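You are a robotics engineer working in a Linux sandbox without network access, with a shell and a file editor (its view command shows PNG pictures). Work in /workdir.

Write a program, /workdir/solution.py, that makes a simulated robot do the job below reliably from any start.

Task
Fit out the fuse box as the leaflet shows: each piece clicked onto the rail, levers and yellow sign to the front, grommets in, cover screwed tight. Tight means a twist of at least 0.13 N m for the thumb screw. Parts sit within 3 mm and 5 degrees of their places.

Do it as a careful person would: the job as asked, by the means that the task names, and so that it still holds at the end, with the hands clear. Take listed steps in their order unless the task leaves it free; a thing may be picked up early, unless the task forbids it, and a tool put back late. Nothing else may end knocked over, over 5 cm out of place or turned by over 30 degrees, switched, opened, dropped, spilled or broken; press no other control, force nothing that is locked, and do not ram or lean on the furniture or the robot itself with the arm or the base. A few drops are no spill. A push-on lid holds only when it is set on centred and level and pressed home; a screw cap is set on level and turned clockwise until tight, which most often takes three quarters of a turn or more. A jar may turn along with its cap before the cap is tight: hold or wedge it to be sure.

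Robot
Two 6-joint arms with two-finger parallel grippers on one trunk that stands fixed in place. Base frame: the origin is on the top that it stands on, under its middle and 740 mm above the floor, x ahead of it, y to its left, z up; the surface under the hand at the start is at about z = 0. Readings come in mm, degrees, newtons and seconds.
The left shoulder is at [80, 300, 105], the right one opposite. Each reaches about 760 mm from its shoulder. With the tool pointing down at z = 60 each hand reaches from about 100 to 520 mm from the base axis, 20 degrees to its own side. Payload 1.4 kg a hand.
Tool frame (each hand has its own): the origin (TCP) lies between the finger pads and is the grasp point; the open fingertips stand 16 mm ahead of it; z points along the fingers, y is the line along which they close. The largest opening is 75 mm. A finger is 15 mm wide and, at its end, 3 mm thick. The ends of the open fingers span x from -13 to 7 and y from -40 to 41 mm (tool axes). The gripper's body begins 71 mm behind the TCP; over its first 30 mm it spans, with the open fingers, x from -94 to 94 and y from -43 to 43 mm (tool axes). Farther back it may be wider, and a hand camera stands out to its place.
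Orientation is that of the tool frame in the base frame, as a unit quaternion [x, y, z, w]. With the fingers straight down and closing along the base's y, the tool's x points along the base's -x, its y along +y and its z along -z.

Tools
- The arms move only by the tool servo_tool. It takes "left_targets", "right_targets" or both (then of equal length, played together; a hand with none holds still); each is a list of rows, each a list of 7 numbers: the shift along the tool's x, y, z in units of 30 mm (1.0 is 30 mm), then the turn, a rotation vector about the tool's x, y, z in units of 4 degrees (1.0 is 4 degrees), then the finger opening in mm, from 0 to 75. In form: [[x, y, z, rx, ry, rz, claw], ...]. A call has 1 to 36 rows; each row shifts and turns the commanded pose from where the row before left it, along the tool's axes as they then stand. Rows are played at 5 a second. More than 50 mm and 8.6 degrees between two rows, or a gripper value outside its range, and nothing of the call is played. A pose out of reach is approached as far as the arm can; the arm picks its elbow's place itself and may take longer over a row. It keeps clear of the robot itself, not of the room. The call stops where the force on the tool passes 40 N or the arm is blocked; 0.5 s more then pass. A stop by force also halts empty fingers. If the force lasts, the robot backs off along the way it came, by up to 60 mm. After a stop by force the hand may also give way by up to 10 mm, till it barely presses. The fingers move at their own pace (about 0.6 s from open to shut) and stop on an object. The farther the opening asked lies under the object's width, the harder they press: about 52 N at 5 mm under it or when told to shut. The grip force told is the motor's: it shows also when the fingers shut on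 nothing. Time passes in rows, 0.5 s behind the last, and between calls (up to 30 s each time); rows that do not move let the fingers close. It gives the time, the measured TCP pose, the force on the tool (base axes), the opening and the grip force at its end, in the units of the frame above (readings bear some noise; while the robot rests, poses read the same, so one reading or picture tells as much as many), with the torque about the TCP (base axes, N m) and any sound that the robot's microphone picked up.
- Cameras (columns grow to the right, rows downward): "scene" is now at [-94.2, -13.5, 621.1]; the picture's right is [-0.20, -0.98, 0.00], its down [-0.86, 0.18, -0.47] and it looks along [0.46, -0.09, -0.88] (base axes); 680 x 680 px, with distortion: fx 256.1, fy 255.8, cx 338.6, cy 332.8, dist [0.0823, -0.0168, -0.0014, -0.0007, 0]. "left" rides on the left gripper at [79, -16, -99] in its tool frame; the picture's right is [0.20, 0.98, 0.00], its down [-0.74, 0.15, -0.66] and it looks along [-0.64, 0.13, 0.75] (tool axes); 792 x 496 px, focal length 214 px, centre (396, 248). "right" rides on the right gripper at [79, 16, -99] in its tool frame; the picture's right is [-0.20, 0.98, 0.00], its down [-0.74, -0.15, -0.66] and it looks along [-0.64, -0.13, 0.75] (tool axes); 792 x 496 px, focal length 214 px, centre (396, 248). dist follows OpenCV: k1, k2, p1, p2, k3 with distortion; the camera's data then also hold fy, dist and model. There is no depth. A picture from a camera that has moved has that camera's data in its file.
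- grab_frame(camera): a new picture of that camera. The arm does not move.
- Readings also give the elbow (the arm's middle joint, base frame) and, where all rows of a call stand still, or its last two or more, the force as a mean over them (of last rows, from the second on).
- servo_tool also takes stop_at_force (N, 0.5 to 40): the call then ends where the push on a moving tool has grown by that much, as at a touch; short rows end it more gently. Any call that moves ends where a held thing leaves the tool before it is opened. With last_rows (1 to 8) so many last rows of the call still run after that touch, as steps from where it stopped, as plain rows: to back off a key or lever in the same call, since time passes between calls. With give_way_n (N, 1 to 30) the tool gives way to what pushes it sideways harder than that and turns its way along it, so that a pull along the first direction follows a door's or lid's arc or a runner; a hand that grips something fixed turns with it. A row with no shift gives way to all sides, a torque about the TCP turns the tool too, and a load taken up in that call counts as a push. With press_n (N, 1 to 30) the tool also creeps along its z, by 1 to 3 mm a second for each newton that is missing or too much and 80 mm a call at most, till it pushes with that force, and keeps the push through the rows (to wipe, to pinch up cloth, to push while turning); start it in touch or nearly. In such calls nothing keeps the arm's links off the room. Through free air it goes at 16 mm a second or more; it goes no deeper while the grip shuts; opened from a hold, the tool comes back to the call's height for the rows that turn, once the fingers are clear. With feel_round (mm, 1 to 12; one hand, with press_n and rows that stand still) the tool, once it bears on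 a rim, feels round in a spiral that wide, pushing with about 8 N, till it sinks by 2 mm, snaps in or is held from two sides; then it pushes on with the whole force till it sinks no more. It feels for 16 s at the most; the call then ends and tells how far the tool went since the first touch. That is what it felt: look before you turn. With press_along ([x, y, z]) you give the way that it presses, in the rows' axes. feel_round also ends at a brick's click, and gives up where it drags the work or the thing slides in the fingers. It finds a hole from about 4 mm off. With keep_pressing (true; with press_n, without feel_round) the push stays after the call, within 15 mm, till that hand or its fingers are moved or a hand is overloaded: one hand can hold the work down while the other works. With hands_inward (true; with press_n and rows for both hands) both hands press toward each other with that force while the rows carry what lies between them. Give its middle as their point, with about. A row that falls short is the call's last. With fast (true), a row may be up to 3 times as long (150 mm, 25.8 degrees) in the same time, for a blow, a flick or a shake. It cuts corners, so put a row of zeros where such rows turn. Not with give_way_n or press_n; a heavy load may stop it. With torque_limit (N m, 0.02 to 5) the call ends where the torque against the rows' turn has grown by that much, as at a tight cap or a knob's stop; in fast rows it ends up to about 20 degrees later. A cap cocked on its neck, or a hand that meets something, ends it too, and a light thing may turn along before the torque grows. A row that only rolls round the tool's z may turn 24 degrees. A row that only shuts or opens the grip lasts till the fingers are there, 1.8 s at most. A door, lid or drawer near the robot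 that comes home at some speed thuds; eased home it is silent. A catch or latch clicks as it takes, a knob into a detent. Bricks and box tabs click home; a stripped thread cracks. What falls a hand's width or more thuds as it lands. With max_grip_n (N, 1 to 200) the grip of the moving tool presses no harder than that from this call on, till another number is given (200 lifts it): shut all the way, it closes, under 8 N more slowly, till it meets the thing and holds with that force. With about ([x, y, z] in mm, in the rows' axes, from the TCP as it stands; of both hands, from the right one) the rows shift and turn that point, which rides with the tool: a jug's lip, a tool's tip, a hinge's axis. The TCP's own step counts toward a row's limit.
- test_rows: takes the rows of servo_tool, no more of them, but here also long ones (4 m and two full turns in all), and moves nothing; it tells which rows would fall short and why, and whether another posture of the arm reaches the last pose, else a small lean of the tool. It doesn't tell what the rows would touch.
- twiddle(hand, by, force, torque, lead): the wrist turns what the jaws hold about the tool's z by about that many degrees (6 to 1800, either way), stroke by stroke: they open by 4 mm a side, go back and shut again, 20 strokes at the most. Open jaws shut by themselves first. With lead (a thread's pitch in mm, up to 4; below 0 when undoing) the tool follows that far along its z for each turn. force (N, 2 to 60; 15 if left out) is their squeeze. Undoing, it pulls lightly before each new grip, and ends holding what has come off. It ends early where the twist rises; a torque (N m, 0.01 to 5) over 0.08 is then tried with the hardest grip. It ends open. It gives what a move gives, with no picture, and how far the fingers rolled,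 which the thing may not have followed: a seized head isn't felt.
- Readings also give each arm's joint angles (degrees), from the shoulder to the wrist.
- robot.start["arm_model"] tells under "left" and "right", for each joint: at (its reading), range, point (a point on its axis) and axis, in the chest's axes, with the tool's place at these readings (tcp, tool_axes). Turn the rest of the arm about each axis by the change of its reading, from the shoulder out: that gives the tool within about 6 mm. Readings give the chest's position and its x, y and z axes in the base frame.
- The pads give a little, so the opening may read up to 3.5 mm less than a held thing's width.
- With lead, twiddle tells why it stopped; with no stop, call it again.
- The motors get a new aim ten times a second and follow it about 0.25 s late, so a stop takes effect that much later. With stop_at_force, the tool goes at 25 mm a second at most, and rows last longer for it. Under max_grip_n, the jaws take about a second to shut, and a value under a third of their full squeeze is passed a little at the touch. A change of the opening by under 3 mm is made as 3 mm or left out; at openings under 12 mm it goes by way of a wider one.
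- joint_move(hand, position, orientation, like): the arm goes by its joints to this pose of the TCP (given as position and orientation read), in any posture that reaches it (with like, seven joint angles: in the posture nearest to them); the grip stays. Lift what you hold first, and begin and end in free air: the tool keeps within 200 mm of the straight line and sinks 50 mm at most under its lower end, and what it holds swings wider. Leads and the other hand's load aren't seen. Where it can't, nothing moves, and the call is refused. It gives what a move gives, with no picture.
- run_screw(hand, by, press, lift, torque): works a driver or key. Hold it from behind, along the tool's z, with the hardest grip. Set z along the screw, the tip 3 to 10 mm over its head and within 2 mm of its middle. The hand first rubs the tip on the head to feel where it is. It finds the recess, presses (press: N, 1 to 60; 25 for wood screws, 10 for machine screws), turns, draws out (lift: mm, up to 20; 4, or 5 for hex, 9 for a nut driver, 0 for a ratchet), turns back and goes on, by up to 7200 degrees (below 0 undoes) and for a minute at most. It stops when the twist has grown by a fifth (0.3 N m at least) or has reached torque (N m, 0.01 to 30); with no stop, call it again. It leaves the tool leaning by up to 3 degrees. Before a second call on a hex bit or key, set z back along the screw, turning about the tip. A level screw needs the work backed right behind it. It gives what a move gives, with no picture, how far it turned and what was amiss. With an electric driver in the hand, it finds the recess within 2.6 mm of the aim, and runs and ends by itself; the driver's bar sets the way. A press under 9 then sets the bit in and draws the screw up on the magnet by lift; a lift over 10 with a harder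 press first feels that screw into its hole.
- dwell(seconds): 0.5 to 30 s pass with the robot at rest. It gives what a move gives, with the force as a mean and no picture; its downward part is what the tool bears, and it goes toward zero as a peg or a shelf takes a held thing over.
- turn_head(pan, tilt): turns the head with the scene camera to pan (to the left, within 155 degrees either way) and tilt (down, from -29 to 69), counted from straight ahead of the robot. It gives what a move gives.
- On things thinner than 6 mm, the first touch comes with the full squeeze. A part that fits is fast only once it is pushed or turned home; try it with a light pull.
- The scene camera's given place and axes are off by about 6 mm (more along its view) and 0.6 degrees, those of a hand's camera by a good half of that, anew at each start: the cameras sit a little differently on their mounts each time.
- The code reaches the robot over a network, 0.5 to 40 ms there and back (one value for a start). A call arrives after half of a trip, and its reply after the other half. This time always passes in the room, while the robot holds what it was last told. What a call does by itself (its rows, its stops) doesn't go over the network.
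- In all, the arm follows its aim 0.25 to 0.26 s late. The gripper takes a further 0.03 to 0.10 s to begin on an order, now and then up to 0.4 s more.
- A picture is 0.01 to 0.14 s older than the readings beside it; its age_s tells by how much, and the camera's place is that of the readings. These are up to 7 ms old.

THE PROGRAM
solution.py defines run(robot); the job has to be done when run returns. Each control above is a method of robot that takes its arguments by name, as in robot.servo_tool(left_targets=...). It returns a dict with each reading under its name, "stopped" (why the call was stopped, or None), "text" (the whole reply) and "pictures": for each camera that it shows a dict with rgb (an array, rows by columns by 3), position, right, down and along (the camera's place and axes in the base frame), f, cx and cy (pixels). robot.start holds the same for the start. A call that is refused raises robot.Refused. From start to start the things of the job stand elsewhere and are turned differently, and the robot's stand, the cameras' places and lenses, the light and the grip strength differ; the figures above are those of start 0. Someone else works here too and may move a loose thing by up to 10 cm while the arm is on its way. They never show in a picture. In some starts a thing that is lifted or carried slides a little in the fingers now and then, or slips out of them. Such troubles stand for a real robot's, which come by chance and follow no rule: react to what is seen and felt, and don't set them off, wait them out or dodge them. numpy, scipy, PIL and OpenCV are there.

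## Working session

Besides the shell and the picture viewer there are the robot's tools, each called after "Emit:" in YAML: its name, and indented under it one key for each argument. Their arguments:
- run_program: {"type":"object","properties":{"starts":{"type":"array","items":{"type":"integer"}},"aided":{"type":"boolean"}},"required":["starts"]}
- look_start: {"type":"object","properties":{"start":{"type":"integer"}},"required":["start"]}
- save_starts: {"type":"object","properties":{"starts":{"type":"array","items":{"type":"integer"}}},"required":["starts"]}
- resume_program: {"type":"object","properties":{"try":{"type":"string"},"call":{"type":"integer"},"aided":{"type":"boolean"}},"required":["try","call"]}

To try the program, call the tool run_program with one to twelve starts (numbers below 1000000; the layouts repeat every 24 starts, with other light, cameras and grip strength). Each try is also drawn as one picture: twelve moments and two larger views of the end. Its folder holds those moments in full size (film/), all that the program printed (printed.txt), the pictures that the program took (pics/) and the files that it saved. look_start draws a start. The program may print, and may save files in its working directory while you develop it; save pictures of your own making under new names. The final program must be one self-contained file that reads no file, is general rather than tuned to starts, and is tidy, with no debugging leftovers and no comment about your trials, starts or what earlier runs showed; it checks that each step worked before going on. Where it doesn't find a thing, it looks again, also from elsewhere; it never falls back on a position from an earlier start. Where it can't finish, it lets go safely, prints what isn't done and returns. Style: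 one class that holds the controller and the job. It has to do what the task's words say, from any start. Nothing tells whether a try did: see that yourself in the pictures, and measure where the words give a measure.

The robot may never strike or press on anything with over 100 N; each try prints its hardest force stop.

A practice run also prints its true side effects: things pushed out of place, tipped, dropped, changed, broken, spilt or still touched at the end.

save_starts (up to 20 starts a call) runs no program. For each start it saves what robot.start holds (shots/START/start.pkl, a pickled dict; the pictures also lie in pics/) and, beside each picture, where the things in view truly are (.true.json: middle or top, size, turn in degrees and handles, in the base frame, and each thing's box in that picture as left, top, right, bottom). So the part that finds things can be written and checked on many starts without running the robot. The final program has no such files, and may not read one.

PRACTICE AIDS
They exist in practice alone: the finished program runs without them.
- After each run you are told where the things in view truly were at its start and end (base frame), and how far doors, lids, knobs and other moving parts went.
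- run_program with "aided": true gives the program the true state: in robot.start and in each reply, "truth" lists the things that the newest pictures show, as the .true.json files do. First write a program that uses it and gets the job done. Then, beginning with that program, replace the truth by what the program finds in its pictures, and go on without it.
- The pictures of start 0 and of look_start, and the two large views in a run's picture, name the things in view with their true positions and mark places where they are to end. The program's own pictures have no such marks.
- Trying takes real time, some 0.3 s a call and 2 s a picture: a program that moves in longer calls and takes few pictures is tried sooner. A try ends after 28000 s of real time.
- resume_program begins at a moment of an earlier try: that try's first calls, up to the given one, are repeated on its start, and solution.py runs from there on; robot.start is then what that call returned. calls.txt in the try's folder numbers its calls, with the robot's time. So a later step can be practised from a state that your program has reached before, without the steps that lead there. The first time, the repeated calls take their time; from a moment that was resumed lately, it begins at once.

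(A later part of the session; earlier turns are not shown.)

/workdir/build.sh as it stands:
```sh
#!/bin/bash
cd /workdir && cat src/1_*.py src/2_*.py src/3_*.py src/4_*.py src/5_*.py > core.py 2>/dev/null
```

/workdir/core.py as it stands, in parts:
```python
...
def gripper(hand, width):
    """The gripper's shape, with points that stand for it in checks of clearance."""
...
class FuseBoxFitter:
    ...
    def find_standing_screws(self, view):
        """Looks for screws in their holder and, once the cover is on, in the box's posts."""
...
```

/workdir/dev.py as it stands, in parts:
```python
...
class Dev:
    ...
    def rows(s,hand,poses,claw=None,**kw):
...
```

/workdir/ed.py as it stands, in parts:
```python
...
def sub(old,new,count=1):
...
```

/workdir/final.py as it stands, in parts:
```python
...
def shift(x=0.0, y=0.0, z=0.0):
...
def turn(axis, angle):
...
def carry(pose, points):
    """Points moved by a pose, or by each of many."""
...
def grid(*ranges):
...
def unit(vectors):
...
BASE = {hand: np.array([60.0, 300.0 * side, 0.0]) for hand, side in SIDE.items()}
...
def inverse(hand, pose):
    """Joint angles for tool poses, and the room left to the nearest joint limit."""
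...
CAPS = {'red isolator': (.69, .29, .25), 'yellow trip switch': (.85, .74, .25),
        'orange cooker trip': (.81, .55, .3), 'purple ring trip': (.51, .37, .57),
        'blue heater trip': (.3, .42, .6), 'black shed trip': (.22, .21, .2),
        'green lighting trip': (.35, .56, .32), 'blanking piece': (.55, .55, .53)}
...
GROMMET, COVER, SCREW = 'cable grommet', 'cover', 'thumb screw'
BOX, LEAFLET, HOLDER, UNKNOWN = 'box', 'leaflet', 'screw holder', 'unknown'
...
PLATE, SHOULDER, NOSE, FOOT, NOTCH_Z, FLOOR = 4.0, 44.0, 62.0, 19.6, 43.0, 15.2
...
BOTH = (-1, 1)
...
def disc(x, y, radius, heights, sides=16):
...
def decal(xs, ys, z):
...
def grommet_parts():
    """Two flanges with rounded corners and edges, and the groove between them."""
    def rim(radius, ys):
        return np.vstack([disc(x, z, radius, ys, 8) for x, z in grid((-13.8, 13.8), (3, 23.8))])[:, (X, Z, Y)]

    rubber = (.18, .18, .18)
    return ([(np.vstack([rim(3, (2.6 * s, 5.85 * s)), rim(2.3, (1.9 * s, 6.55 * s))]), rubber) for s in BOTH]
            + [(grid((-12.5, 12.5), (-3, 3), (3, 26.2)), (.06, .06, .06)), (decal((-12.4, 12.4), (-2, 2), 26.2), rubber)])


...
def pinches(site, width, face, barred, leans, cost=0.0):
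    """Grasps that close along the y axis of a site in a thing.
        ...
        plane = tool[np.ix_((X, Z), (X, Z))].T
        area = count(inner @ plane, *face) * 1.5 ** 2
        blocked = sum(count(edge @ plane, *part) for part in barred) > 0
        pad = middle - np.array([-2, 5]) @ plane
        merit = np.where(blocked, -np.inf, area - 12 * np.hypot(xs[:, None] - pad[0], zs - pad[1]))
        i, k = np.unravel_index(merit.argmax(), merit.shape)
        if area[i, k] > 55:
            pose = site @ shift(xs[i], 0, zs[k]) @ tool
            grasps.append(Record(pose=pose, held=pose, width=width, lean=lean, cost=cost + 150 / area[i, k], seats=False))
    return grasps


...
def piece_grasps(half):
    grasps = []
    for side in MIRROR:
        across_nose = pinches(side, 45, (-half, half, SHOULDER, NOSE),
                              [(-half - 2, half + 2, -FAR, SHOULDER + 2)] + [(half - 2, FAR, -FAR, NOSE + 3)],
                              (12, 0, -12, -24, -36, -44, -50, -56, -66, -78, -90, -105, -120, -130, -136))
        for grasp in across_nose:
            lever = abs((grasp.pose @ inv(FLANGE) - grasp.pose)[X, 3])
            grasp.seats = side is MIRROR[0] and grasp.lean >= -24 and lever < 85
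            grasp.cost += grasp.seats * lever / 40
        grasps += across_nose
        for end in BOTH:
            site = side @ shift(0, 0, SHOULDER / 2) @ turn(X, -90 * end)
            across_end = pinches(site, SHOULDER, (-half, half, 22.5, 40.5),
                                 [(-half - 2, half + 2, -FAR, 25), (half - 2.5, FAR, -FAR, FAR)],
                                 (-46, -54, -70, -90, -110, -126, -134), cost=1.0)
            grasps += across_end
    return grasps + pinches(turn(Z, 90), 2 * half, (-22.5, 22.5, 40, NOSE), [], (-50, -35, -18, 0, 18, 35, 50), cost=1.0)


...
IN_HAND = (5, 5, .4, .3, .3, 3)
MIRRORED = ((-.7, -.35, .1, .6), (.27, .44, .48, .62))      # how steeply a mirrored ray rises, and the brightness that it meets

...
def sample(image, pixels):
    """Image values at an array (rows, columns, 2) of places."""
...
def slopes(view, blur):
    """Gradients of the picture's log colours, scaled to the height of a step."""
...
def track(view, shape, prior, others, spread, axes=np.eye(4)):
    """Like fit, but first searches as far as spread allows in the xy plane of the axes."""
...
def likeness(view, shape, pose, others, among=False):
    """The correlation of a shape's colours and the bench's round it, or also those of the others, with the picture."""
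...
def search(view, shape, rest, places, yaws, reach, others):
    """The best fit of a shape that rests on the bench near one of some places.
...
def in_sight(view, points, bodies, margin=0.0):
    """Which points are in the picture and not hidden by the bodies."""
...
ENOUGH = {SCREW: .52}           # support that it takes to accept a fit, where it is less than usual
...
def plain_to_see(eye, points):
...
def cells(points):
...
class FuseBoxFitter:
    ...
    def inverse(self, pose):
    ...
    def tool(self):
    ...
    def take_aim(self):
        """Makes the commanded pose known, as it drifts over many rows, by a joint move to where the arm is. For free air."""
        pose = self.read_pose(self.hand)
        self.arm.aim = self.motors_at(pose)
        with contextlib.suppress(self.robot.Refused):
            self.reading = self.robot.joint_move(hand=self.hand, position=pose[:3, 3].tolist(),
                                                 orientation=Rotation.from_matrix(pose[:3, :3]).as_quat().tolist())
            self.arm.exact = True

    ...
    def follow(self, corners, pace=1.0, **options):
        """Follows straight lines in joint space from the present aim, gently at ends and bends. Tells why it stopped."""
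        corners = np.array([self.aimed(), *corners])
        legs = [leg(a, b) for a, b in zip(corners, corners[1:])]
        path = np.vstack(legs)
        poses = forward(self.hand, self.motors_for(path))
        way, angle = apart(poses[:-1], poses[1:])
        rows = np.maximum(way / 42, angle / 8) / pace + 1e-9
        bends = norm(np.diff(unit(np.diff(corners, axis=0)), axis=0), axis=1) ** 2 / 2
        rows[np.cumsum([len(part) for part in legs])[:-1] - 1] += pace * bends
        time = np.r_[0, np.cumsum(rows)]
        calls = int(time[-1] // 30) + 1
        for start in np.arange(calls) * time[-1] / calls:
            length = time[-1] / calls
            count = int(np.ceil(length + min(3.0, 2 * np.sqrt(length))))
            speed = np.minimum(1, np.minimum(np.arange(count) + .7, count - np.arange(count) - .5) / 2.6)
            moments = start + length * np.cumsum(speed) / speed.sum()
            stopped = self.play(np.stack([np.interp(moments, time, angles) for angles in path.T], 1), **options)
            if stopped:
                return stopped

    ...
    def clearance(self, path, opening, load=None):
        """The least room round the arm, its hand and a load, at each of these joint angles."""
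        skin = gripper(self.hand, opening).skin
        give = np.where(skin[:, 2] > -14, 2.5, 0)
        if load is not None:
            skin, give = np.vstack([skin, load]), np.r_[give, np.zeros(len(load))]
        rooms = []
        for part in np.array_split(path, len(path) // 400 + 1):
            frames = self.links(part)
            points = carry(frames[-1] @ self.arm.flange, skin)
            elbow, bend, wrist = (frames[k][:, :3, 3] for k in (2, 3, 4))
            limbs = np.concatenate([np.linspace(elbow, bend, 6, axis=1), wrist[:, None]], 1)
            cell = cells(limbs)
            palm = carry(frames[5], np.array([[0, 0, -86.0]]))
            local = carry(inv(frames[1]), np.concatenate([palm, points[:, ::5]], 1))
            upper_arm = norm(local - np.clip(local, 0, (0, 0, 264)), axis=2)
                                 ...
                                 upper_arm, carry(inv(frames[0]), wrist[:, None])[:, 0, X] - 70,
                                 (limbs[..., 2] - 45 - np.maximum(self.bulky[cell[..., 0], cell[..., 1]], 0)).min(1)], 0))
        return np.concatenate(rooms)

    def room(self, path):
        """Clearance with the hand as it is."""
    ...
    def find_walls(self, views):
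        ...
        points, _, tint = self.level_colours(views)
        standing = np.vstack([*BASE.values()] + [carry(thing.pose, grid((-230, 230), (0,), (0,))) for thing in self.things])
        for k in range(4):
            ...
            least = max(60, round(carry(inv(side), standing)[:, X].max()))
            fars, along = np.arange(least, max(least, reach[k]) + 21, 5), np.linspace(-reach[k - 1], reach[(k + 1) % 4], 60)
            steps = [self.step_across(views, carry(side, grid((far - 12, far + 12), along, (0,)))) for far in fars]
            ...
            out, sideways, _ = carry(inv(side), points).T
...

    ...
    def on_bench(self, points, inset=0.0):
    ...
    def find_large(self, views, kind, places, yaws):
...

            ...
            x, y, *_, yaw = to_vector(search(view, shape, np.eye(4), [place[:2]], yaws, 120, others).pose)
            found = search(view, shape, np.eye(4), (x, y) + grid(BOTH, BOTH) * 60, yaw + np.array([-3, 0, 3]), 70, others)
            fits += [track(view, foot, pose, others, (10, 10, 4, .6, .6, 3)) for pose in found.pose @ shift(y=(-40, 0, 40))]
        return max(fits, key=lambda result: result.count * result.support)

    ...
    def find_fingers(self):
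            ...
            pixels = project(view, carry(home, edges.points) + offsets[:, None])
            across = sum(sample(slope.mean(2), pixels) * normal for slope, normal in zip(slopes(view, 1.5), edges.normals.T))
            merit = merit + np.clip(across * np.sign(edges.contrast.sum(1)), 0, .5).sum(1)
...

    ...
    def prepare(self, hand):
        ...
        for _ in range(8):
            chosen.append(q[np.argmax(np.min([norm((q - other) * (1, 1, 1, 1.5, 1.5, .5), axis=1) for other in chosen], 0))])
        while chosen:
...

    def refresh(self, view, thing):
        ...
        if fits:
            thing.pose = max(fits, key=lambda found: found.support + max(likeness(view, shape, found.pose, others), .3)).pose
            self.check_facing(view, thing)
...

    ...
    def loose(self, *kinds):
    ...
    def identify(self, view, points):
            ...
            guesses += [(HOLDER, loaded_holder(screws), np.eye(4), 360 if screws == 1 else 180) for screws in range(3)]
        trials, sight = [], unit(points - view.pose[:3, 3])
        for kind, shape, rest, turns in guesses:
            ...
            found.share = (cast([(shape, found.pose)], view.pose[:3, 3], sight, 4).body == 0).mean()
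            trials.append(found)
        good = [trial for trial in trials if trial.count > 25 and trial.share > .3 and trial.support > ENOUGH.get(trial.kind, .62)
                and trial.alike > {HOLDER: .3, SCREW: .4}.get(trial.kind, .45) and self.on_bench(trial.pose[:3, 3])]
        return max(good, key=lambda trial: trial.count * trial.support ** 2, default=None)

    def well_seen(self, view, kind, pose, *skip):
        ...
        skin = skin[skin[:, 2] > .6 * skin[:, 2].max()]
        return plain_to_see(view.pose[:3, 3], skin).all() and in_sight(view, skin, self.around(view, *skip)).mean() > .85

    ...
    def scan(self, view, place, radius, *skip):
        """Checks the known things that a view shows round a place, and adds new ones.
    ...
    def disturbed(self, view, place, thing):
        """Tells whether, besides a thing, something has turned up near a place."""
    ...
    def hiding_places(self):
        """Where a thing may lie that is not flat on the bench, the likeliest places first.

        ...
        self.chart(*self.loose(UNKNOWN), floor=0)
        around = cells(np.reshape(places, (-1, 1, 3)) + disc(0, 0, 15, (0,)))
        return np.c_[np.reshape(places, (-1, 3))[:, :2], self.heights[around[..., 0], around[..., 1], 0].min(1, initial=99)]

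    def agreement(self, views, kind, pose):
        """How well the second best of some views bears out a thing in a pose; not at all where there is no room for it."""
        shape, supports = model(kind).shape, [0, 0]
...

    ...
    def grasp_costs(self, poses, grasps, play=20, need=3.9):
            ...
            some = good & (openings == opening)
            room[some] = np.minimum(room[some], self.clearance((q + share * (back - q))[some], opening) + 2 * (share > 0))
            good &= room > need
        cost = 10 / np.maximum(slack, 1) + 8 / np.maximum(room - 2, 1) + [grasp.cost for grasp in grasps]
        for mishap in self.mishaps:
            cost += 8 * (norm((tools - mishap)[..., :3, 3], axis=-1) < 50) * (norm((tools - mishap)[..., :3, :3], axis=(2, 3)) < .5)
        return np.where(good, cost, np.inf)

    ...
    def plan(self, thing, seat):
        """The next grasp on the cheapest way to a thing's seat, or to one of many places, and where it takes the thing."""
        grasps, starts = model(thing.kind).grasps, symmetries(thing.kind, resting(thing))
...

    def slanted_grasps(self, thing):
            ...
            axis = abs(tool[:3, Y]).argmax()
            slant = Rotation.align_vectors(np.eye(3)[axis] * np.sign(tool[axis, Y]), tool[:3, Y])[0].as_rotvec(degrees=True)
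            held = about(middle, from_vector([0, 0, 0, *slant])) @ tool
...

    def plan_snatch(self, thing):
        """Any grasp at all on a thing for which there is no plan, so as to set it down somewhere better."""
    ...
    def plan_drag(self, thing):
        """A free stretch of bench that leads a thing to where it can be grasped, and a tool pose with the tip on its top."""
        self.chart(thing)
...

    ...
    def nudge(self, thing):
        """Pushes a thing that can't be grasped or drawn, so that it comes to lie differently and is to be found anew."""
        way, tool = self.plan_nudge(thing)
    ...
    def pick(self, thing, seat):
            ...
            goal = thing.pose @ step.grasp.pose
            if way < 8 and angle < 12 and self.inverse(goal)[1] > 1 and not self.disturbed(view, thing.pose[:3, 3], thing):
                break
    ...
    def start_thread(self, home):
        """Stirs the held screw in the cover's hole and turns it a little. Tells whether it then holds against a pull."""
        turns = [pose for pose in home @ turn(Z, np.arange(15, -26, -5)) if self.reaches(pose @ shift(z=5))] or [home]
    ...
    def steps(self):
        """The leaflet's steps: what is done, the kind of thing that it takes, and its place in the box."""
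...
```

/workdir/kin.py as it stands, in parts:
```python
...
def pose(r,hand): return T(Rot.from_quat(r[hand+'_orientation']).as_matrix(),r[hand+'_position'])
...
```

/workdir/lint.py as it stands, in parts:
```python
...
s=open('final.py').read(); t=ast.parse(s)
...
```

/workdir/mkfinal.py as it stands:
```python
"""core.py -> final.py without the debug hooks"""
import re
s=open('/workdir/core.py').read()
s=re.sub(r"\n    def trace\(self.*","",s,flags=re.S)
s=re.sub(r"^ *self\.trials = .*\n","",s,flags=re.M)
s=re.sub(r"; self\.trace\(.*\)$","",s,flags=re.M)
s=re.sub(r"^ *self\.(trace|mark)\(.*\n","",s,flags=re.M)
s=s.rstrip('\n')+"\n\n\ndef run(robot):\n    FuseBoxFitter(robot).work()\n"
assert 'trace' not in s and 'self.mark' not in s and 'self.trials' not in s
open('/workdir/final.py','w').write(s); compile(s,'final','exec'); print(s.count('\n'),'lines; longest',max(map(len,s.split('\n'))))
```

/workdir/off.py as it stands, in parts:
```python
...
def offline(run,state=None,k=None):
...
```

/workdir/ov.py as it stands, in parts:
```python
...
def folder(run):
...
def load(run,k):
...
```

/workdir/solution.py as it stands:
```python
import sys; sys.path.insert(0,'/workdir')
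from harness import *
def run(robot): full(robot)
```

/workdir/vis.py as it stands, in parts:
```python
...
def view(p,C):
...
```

```bash
cd /workdir && cp final.py final_prev.py && cat > e2.py <<'EOF'
from ed import *
def wrap(head,tail,indent):
    sub(head+' '+tail,head+'\n'+' '*indent+tail)
wrap("+ [(grid((-12.5, 12.5), (-3, 3), (3, 26.2)), (.06, .06, .06)),","(decal((-12.4, 12.4), (-2, 2), 26.2), rubber)])",15)
wrap("grasps.append(Record(pose=pose, held=pose, width=width, lean=lean,","cost=cost + 150 / area[i, k], seats=False))",33)
wrap("return grasps + pinches(turn(Z, 90), 2 * half, (-22.5, 22.5, 40, NOSE), [],","(-50, -35, -18, 0, 18, 35, 50), cost=1.0)",28)
sub("MIRRORED = ((-.7, -.35, .1, .6), (.27, .44, .48, .62))      # how steeply a mirrored ray rises, and the brightness that it meets",
    "MIRRORED = ((-.7, -.35, .1, .6), (.27, .44, .48, .62))      # the rise of a mirrored ray, and the brightness there")
sub("Makes the commanded pose known, as it drifts over many rows, by a joint move to where the arm is. For free air.","In free air, makes the commanded pose known by a joint move to where the arm is; it drifts over many rows.")
sub("Follows straight lines in joint space from the present aim, gently at ends and bends. Tells why it stopped.","Follows straight lines in joint space, gently at ends and bends. Tells why it stopped, if it did.")
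sub("""            cell = cells(limbs)
""","""            ground = np.maximum(self.bulky[tuple(np.moveaxis(cells(limbs), -1, 0))], 0)
""")
sub("(limbs[..., 2] - 45 - np.maximum(self.bulky[cell[..., 0], cell[..., 1]], 0)).min(1)], 0))","(limbs[..., 2] - 45 - ground).min(1)], 0))")
wrap("standing = np.vstack([*BASE.values()]","+ [carry(thing.pose, grid((-230, 230), (0,), (0,))) for thing in self.things])",29)
sub("fars, along = np.arange(least, max(least, reach[k]) + 21, 5), np.linspace(-reach[k - 1], reach[(k + 1) % 4], 60)",
    "fars = np.arange(least, max(least, reach[k]) + 21, 5)\n            along = np.linspace(-reach[k - 1], reach[(k + 1) % 4], 60)")
wrap("found = search(view, shape, np.eye(4), (x, y) + grid(BOTH, BOTH) * 60,","yaw + np.array([-3, 0, 3]), 70, others)",27)
wrap("fits += [track(view, foot, pose, others, (10, 10, 4, .6, .6, 3))","for pose in found.pose @ shift(y=(-40, 0, 40))]",21)
wrap("across = sum(sample(slope.mean(2), pixels) * normal","for slope, normal in zip(slopes(view, 1.5), edges.normals.T))",25)
sub("chosen.append(q[np.argmax(np.min([norm((q - other) * (1, 1, 1, 1.5, 1.5, .5), axis=1) for other in chosen], 0))])",
    "distances = [norm((q - other) * (1, 1, 1, 1.5, 1.5, .5), axis=1) for other in chosen]\n            chosen.append(q[np.min(distances, 0).argmax()])")
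sub("thing.pose = max(fits, key=lambda found: found.support + max(likeness(view, shape, found.pose, others), .3)).pose",
    "merits = [found.support + max(likeness(view, shape, found.pose, others), .3) for found in fits]\n            thing.pose = fits[np.argmax(merits)].pose")
sub("""        good = [trial for trial in trials if trial.count > 25 and trial.share > .3 and trial.support > ENOUGH.get(trial.kind, .62)
                and trial.alike > {HOLDER: .3, SCREW: .4}.get(trial.kind, .45) and self.on_bench(trial.pose[:3, 3])]
        return max(good, key=lambda trial: trial.count * trial.support ** 2, default=None)""",
"""        good = [found for found in matches if found.count > 25 and found.share > .3
                and found.support > ENOUGH.get(found.kind, .62)
                and found.alike > {HOLDER: .3, SCREW: .4}.get(found.kind, .45) and self.on_bench(found.pose[:3, 3])]
        return max(good, key=lambda found: found.count * found.support ** 2, default=None)""")
sub("trials, sight = [], unit(points - view.pose[:3, 3])","matches, sight = [], unit(points - view.pose[:3, 3])")
sub("            trials.append(found)\n        self.trials = trials\n","            matches.append(found)\n        self.trials = matches\n")
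sub("return plain_to_see(view.pose[:3, 3], skin).all() and in_sight(view, skin, self.around(view, *skip)).mean() > .85",
    "return (plain_to_see(view.pose[:3, 3], skin).all()\n                and in_sight(view, skin, self.around(view, *skip)).mean() > .85)")
sub("""        around = cells(np.reshape(places, (-1, 1, 3)) + disc(0, 0, 15, (0,)))
        return np.c_[np.reshape(places, (-1, 3))[:, :2], self.heights[around[..., 0], around[..., 1], 0].min(1, initial=99)]""",
"""        places = np.reshape(places, (-1, 3))
        around = cells(places[:, None] + disc(0, 0, 15, (0,)))
        return np.c_[places[:, :2], self.heights[around[..., 0], around[..., 1], 0].min(1, initial=99)]""")
sub("How well the second best of some views bears out a thing in a pose; not at all where there is no room for it.","How well the second best of some views bears out a thing in a pose; zero where there is no room for it.")
sub("room[some] = np.minimum(room[some], self.clearance((q + share * (back - q))[some], opening) + 2 * (share > 0))",
    "gaps = self.clearance((q + share * (back - q))[some], opening)\n            room[some] = np.minimum(room[some], gaps + 2 * (share > 0))")
sub("""        for mishap in self.mishaps:
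            cost += 8 * (norm((tools - mishap)[..., :3, 3], axis=-1) < 50) * (norm((tools - mishap)[..., :3, :3], axis=(2, 3)) < .5)""",
"""        for change in (tools - mishap for mishap in self.mishaps):
            cost += 8 * (norm(change[..., :3, 3], axis=-1) < 50) * (norm(change[..., :3, :3], axis=(2, 3)) < .5)""")
sub("The next grasp on the cheapest way to a thing's seat, or to one of many places, and where it takes the thing.","The next grasp on the cheapest way to a thing's seat, or to one of many places, and where it leads.")
sub("slant = Rotation.align_vectors(np.eye(3)[axis] * np.sign(tool[axis, Y]), tool[:3, Y])[0].as_rotvec(degrees=True)",
    "square = np.eye(3)[axis] * np.sign(tool[axis, Y])\n            slant = Rotation.align_vectors(square, tool[:3, Y])[0].as_rotvec(degrees=True)")
sub("A free stretch of bench that leads a thing to where it can be grasped, and a tool pose with the tip on its top.","A free way that leads a thing to where it can be grasped, and a tool pose with the tip on its top.")
sub("Pushes a thing that can't be grasped or drawn, so that it comes to lie differently and is to be found anew.","Pushes a thing that can't be grasped or drawn. It comes to lie differently and has to be found anew.")
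sub("if way < 8 and angle < 12 and self.inverse(goal)[1] > 1 and not self.disturbed(view, thing.pose[:3, 3], thing):",
    "if (way < 8 and angle < 12 and self.inverse(goal)[1] > 1\n                    and not self.disturbed(view, thing.pose[:3, 3], thing)):")
sub("Stirs the held screw in the cover's hole and turns it a little. Tells whether it then holds against a pull.","Stirs the held screw in the cover's hole and turns it a little. Tells whether it holds against a pull.")
EOF
python e2.py && ./build.sh && python mkfinal.py && python lint.py && grep -n "trial" final.py; python t_nudge.py; sed -n 1,95p src/2_shapes.py | grep -n "#\|\"\"\"" | head -40
```

```text
2361 lines; longest 120
unused def run
unused def __init__
undefined set()
undefined attrs set()
684:    trials = sorted((sweep(view, shape, frame @ turn(Z, k * step) @ inv(frame) @ prior, others, axes,
685:                           2 * max(spread[:2])) for k in range(-count, count + 1)), key=lambda trial: -trial[0])
686:    starts = [prior] + [pose for _, pose in trials[:2]]
755:    trials = [sweep(view, shape, pose, others, np.eye(4), reach, 1.3 if small else 2) for pose in poses]
756:    starts = [pose for _, pose in sorted(trials, key=lambda trial: -trial[0])[:7 if small else 3]]
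809:    sight, trials = sight[border:-border, border:-border].reshape(-1, 3), []
815:        trials.append((alike, shift(*found - middle) @ pose))
816:    return [pose for _, pose in sorted(trials, key=lambda trial: -trial[0])]
[349.6 896.6   9.7] 663.246202763801
drag [ -65.  -112.6    0. ] (array([351.1, 864.6,  17.4]), np.float64(40.000000000000014)) 0.2622067928314209
nudge [ 13.4 -43.    0. ] [-45.3  40.6  -0.1] 47.168884302250895 0.7971751689910889
nudge [-41.1 -18.3   0. ] [52.6 -1.5  2.3] 44.625905367092535 0.7541995048522949
nudge [ 17.2 -41.6   0. ] [-49.9  40.6   3.2] 43.56526026621205 0.7117245197296143
[198.7 341.1  56.7]
snatch inf 12 45
nudge [11.3 43.6  0. ] [ 10.5 -63.8  21.2] 8.734636303480656 0.6510002613067627
nudge [11.5 43.5  0. ] [  6.8 -65.9  -1.7] 8.36007016607946 0.6444566249847412
nudge [ 2.3 44.9  0. ] [ 24.3 -65.6   5. ] 4.842001439133476 0.6607017517089844
1:# ---------------------------------------------------------------- shapes
16:STANDS = shift((-27, 27), 0, 3)                  # of the screws in their holder
17:POSTS = shift((-POST_X, POST_X), 0, RIM - 7)     # of the screws in the box
30:    """A shape made of convex parts (corners, colour), with points all along its edges."""
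70:    """The gripper's shape, with points that stand for it in checks of clearance."""
82:    """Generous shapes: the mast with the arms' feet, and the first four links of an arm with the hand."""
```

```bash
cd /workdir && sed -i 's/\btrials\b/swept/g; s/\btrial\b/result/g' src/3_vision.py && grep -n "swept" src/3_vision.py | cut -c1-140 && ./build.sh && python mkfinal.py && python lint.py && cat t_74.py | head -30 && cat > t_post.py <<'EOF'
from off import *
import ov
for run in ('60:92','60:85','60:87','60:90'):
    f=folder(run); s=offline(run,'s12'); s.fitter=s.hand; s.lost=None; k0=s.k; out=[]
    for p in sorted(glob.glob(f+'/log/*.pkl')):
        k=int(p[-7:-4])
        if k<k0: continue
        m=pickle.load(open(p,'rb'))
        if m['cam']=='scene' or m['held']: continue
        view=load(run,k)[0] if isinstance(load(run,k),tuple) else load(run,k)
        s.reading=m['reading']; s.hand=m['hand']
        view.own=[(gripper(m['hand'],round(m['width'])),m['tool'])]
        keep=list(s.things); s.things=[t for t in s.things if t.kind!=SCREW]; s.trials=[]
        res=[]
        s.trace=lambda *a: res.append('%.2f/%d/%.2f'%(s.trials[0].support,s.trials[0].count,s.trials[0].alike))
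        s.things=[t for t in s.things if t.kind!=HOLDER]
        s.find_standing_screws(view)
        if res: out.append((k,res,sum(t.kind==SCREW for t in s.things),sum(kd==SCREW and se for kd,_,se in m['things'])))
        s.things=keep
        if len(out)>9: break
    print(run,out)
EOF
python t_post.py
```

```text
186:    swept = sorted((sweep(view, shape, frame @ turn(Z, k * step) @ inv(frame) @ prior, others, axes,
188:    starts = [prior] + [pose for _, pose in swept[:2]]
257:    swept = [sweep(view, shape, pose, others, np.eye(4), reach, 1.3 if small else 2) for pose in poses]
258:    starts = [pose for _, pose in sorted(swept, key=lambda result: -result[0])[:7 if small else 3]]
311:    sight, swept = sight[border:-border, border:-border].reshape(-1, 3), []
317:        swept.append((alike, shift(*found - middle) @ pose))
318:    return [pose for _, pose in sorted(swept, key=lambda result: -result[0])]
2361 lines; longest 120
unused def run
unused def __init__
undefined set()
undefined attrs set()
from off import *
st=pickle.load(open('shots/74/start.pkl','rb'))
class R: start=st; Refused=KeyError
s=FuseBoxFitter(R()); p=st['pictures']['scene']; v=make_view(p,camera_pose(p)); v.own=s.robot_bodies(); V=[v]
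s.find_bench(V); print(to_vector(s.bench.pose)[5],s.bench.reach); F=[]; fl=s.find_large
s.find_large=lambda *a:(F.append(fl(*a)),F[-1])[1]
ok=s.find_box(V); s.find_walls(V)
print(ok,' '.join('%.2f %s'%(f.support,to_vector(f.pose)[[0,1,5]].round()) for f in F),s.bench.reach,'walls',[w.mean(0)[:2].round(-1).tolist() for w in s.walls])
o=offline('55:73','stock'); print('73',to_vector(o.bench.pose)[5],o.bench.reach,len(o.walls))
im=(v.image[:,:,::-1]*255).astype('u1').copy()
r=s.bench.reach; C=carry(s.bench.pose,np.array([(r[0],r[1],0),(-r[2],r[1],0),(-r[2],-r[3],0),(r[0],-r[3],0),(r[0],r[1],0)]))
for a,b in zip(C,C[1:]):
    for u in project(v,np.linspace(a,b,80)): cv2.circle(im,tuple(u.clip(-1e4,1e4).astype(int).tolist()),1,(0,0,255),-1)
for t in s.things:
    for u in outline(v,t.shape,t.pose,s.around(v,t)).pixels: cv2.circle(im,tuple(u.astype(int).tolist()),0,(0,255,0),-1)
cv2.imwrite('v/a.png',im)
60:92 [(113, ['0.58/66/0.71'], 1, 0), (115, ['0.74/81/0.70'], 1, 0), (116, ['0.52/59/0.03'], 1, 0), (121, ['0.60/66/-0.30', '0.13/17/-0.49'], 1, 0), (122, ['0.30/37/-0.26'], 0, 0), (123, ['0.63/73/0.70'], 1, 0), (124, ['0.66/78/-0.01'], 1, 0), (137, ['0.51/43/-0.68', '0.10/15/-0.38'], 1, 0), (140, ['0.69/69/0.46'], 1, 0), (148, ['0.50/59/-0.38'], 1, 0)]
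60:85 []
60:87 []
60:90 []
```

```bash
cd /workdir && python t_74.py && cat > t_smoke.py <<'EOF'
from off import *
run='60:85'; f=folder(run); s=offline(run,'stock'); s.fitter=s.hand; s.helper='right'; s.lost=np.array([300,200,0.]); k=s.k-2
m=pickle.load(open(f+'/log/%03d.pkl'%k,'rb')); view=load(run,k); view=view[0] if isinstance(view,tuple) else view
view.own=[(gripper(m['hand'],round(m['width'])),m['tool'])]; n=len(s.things)
s.surveying=True; print(len(s.scan(view,np.zeros(3),2000)),n,len(s.things))
s.things=[t for t in s.things if t.kind not in CAPS]; n=len(s.things); print(len(s.scan(view,np.zeros(3),2000)),n,len(s.things)); s.surveying=False
print(s.hiding_places()[:3]); s.mishaps=[s.tool()]
g=s.loose(GROMMET)[0]; print(s.plan(g,s.box.pose@s.steps()[0][2]).cost,s.plan_snatch(g).cost,len(s.steps()),s.steps()[-1][2][:3,3],s.steps()[-2][2][:3,3])
EOF
python t_smoke.py && cp final.py solution.py
```

```text
0.0 [ 710 1100  100  380]
True 0.82 [294. 361.  90.] 0.82 [499. 396. -88.] [ 726 1100   85  375] walls [[930.0, 360.0]]
73 0.0 [ 721 1110   95  400] 1
44 17 17
44 8 10
[[300.  200.   12. ]
 [325.3 235.   15. ]
 [249.3 234.7  15. ]]
3.511789734751721 1.327527742066404 17 [132.    0.   63.2] [-132.     0.    63.2]
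```

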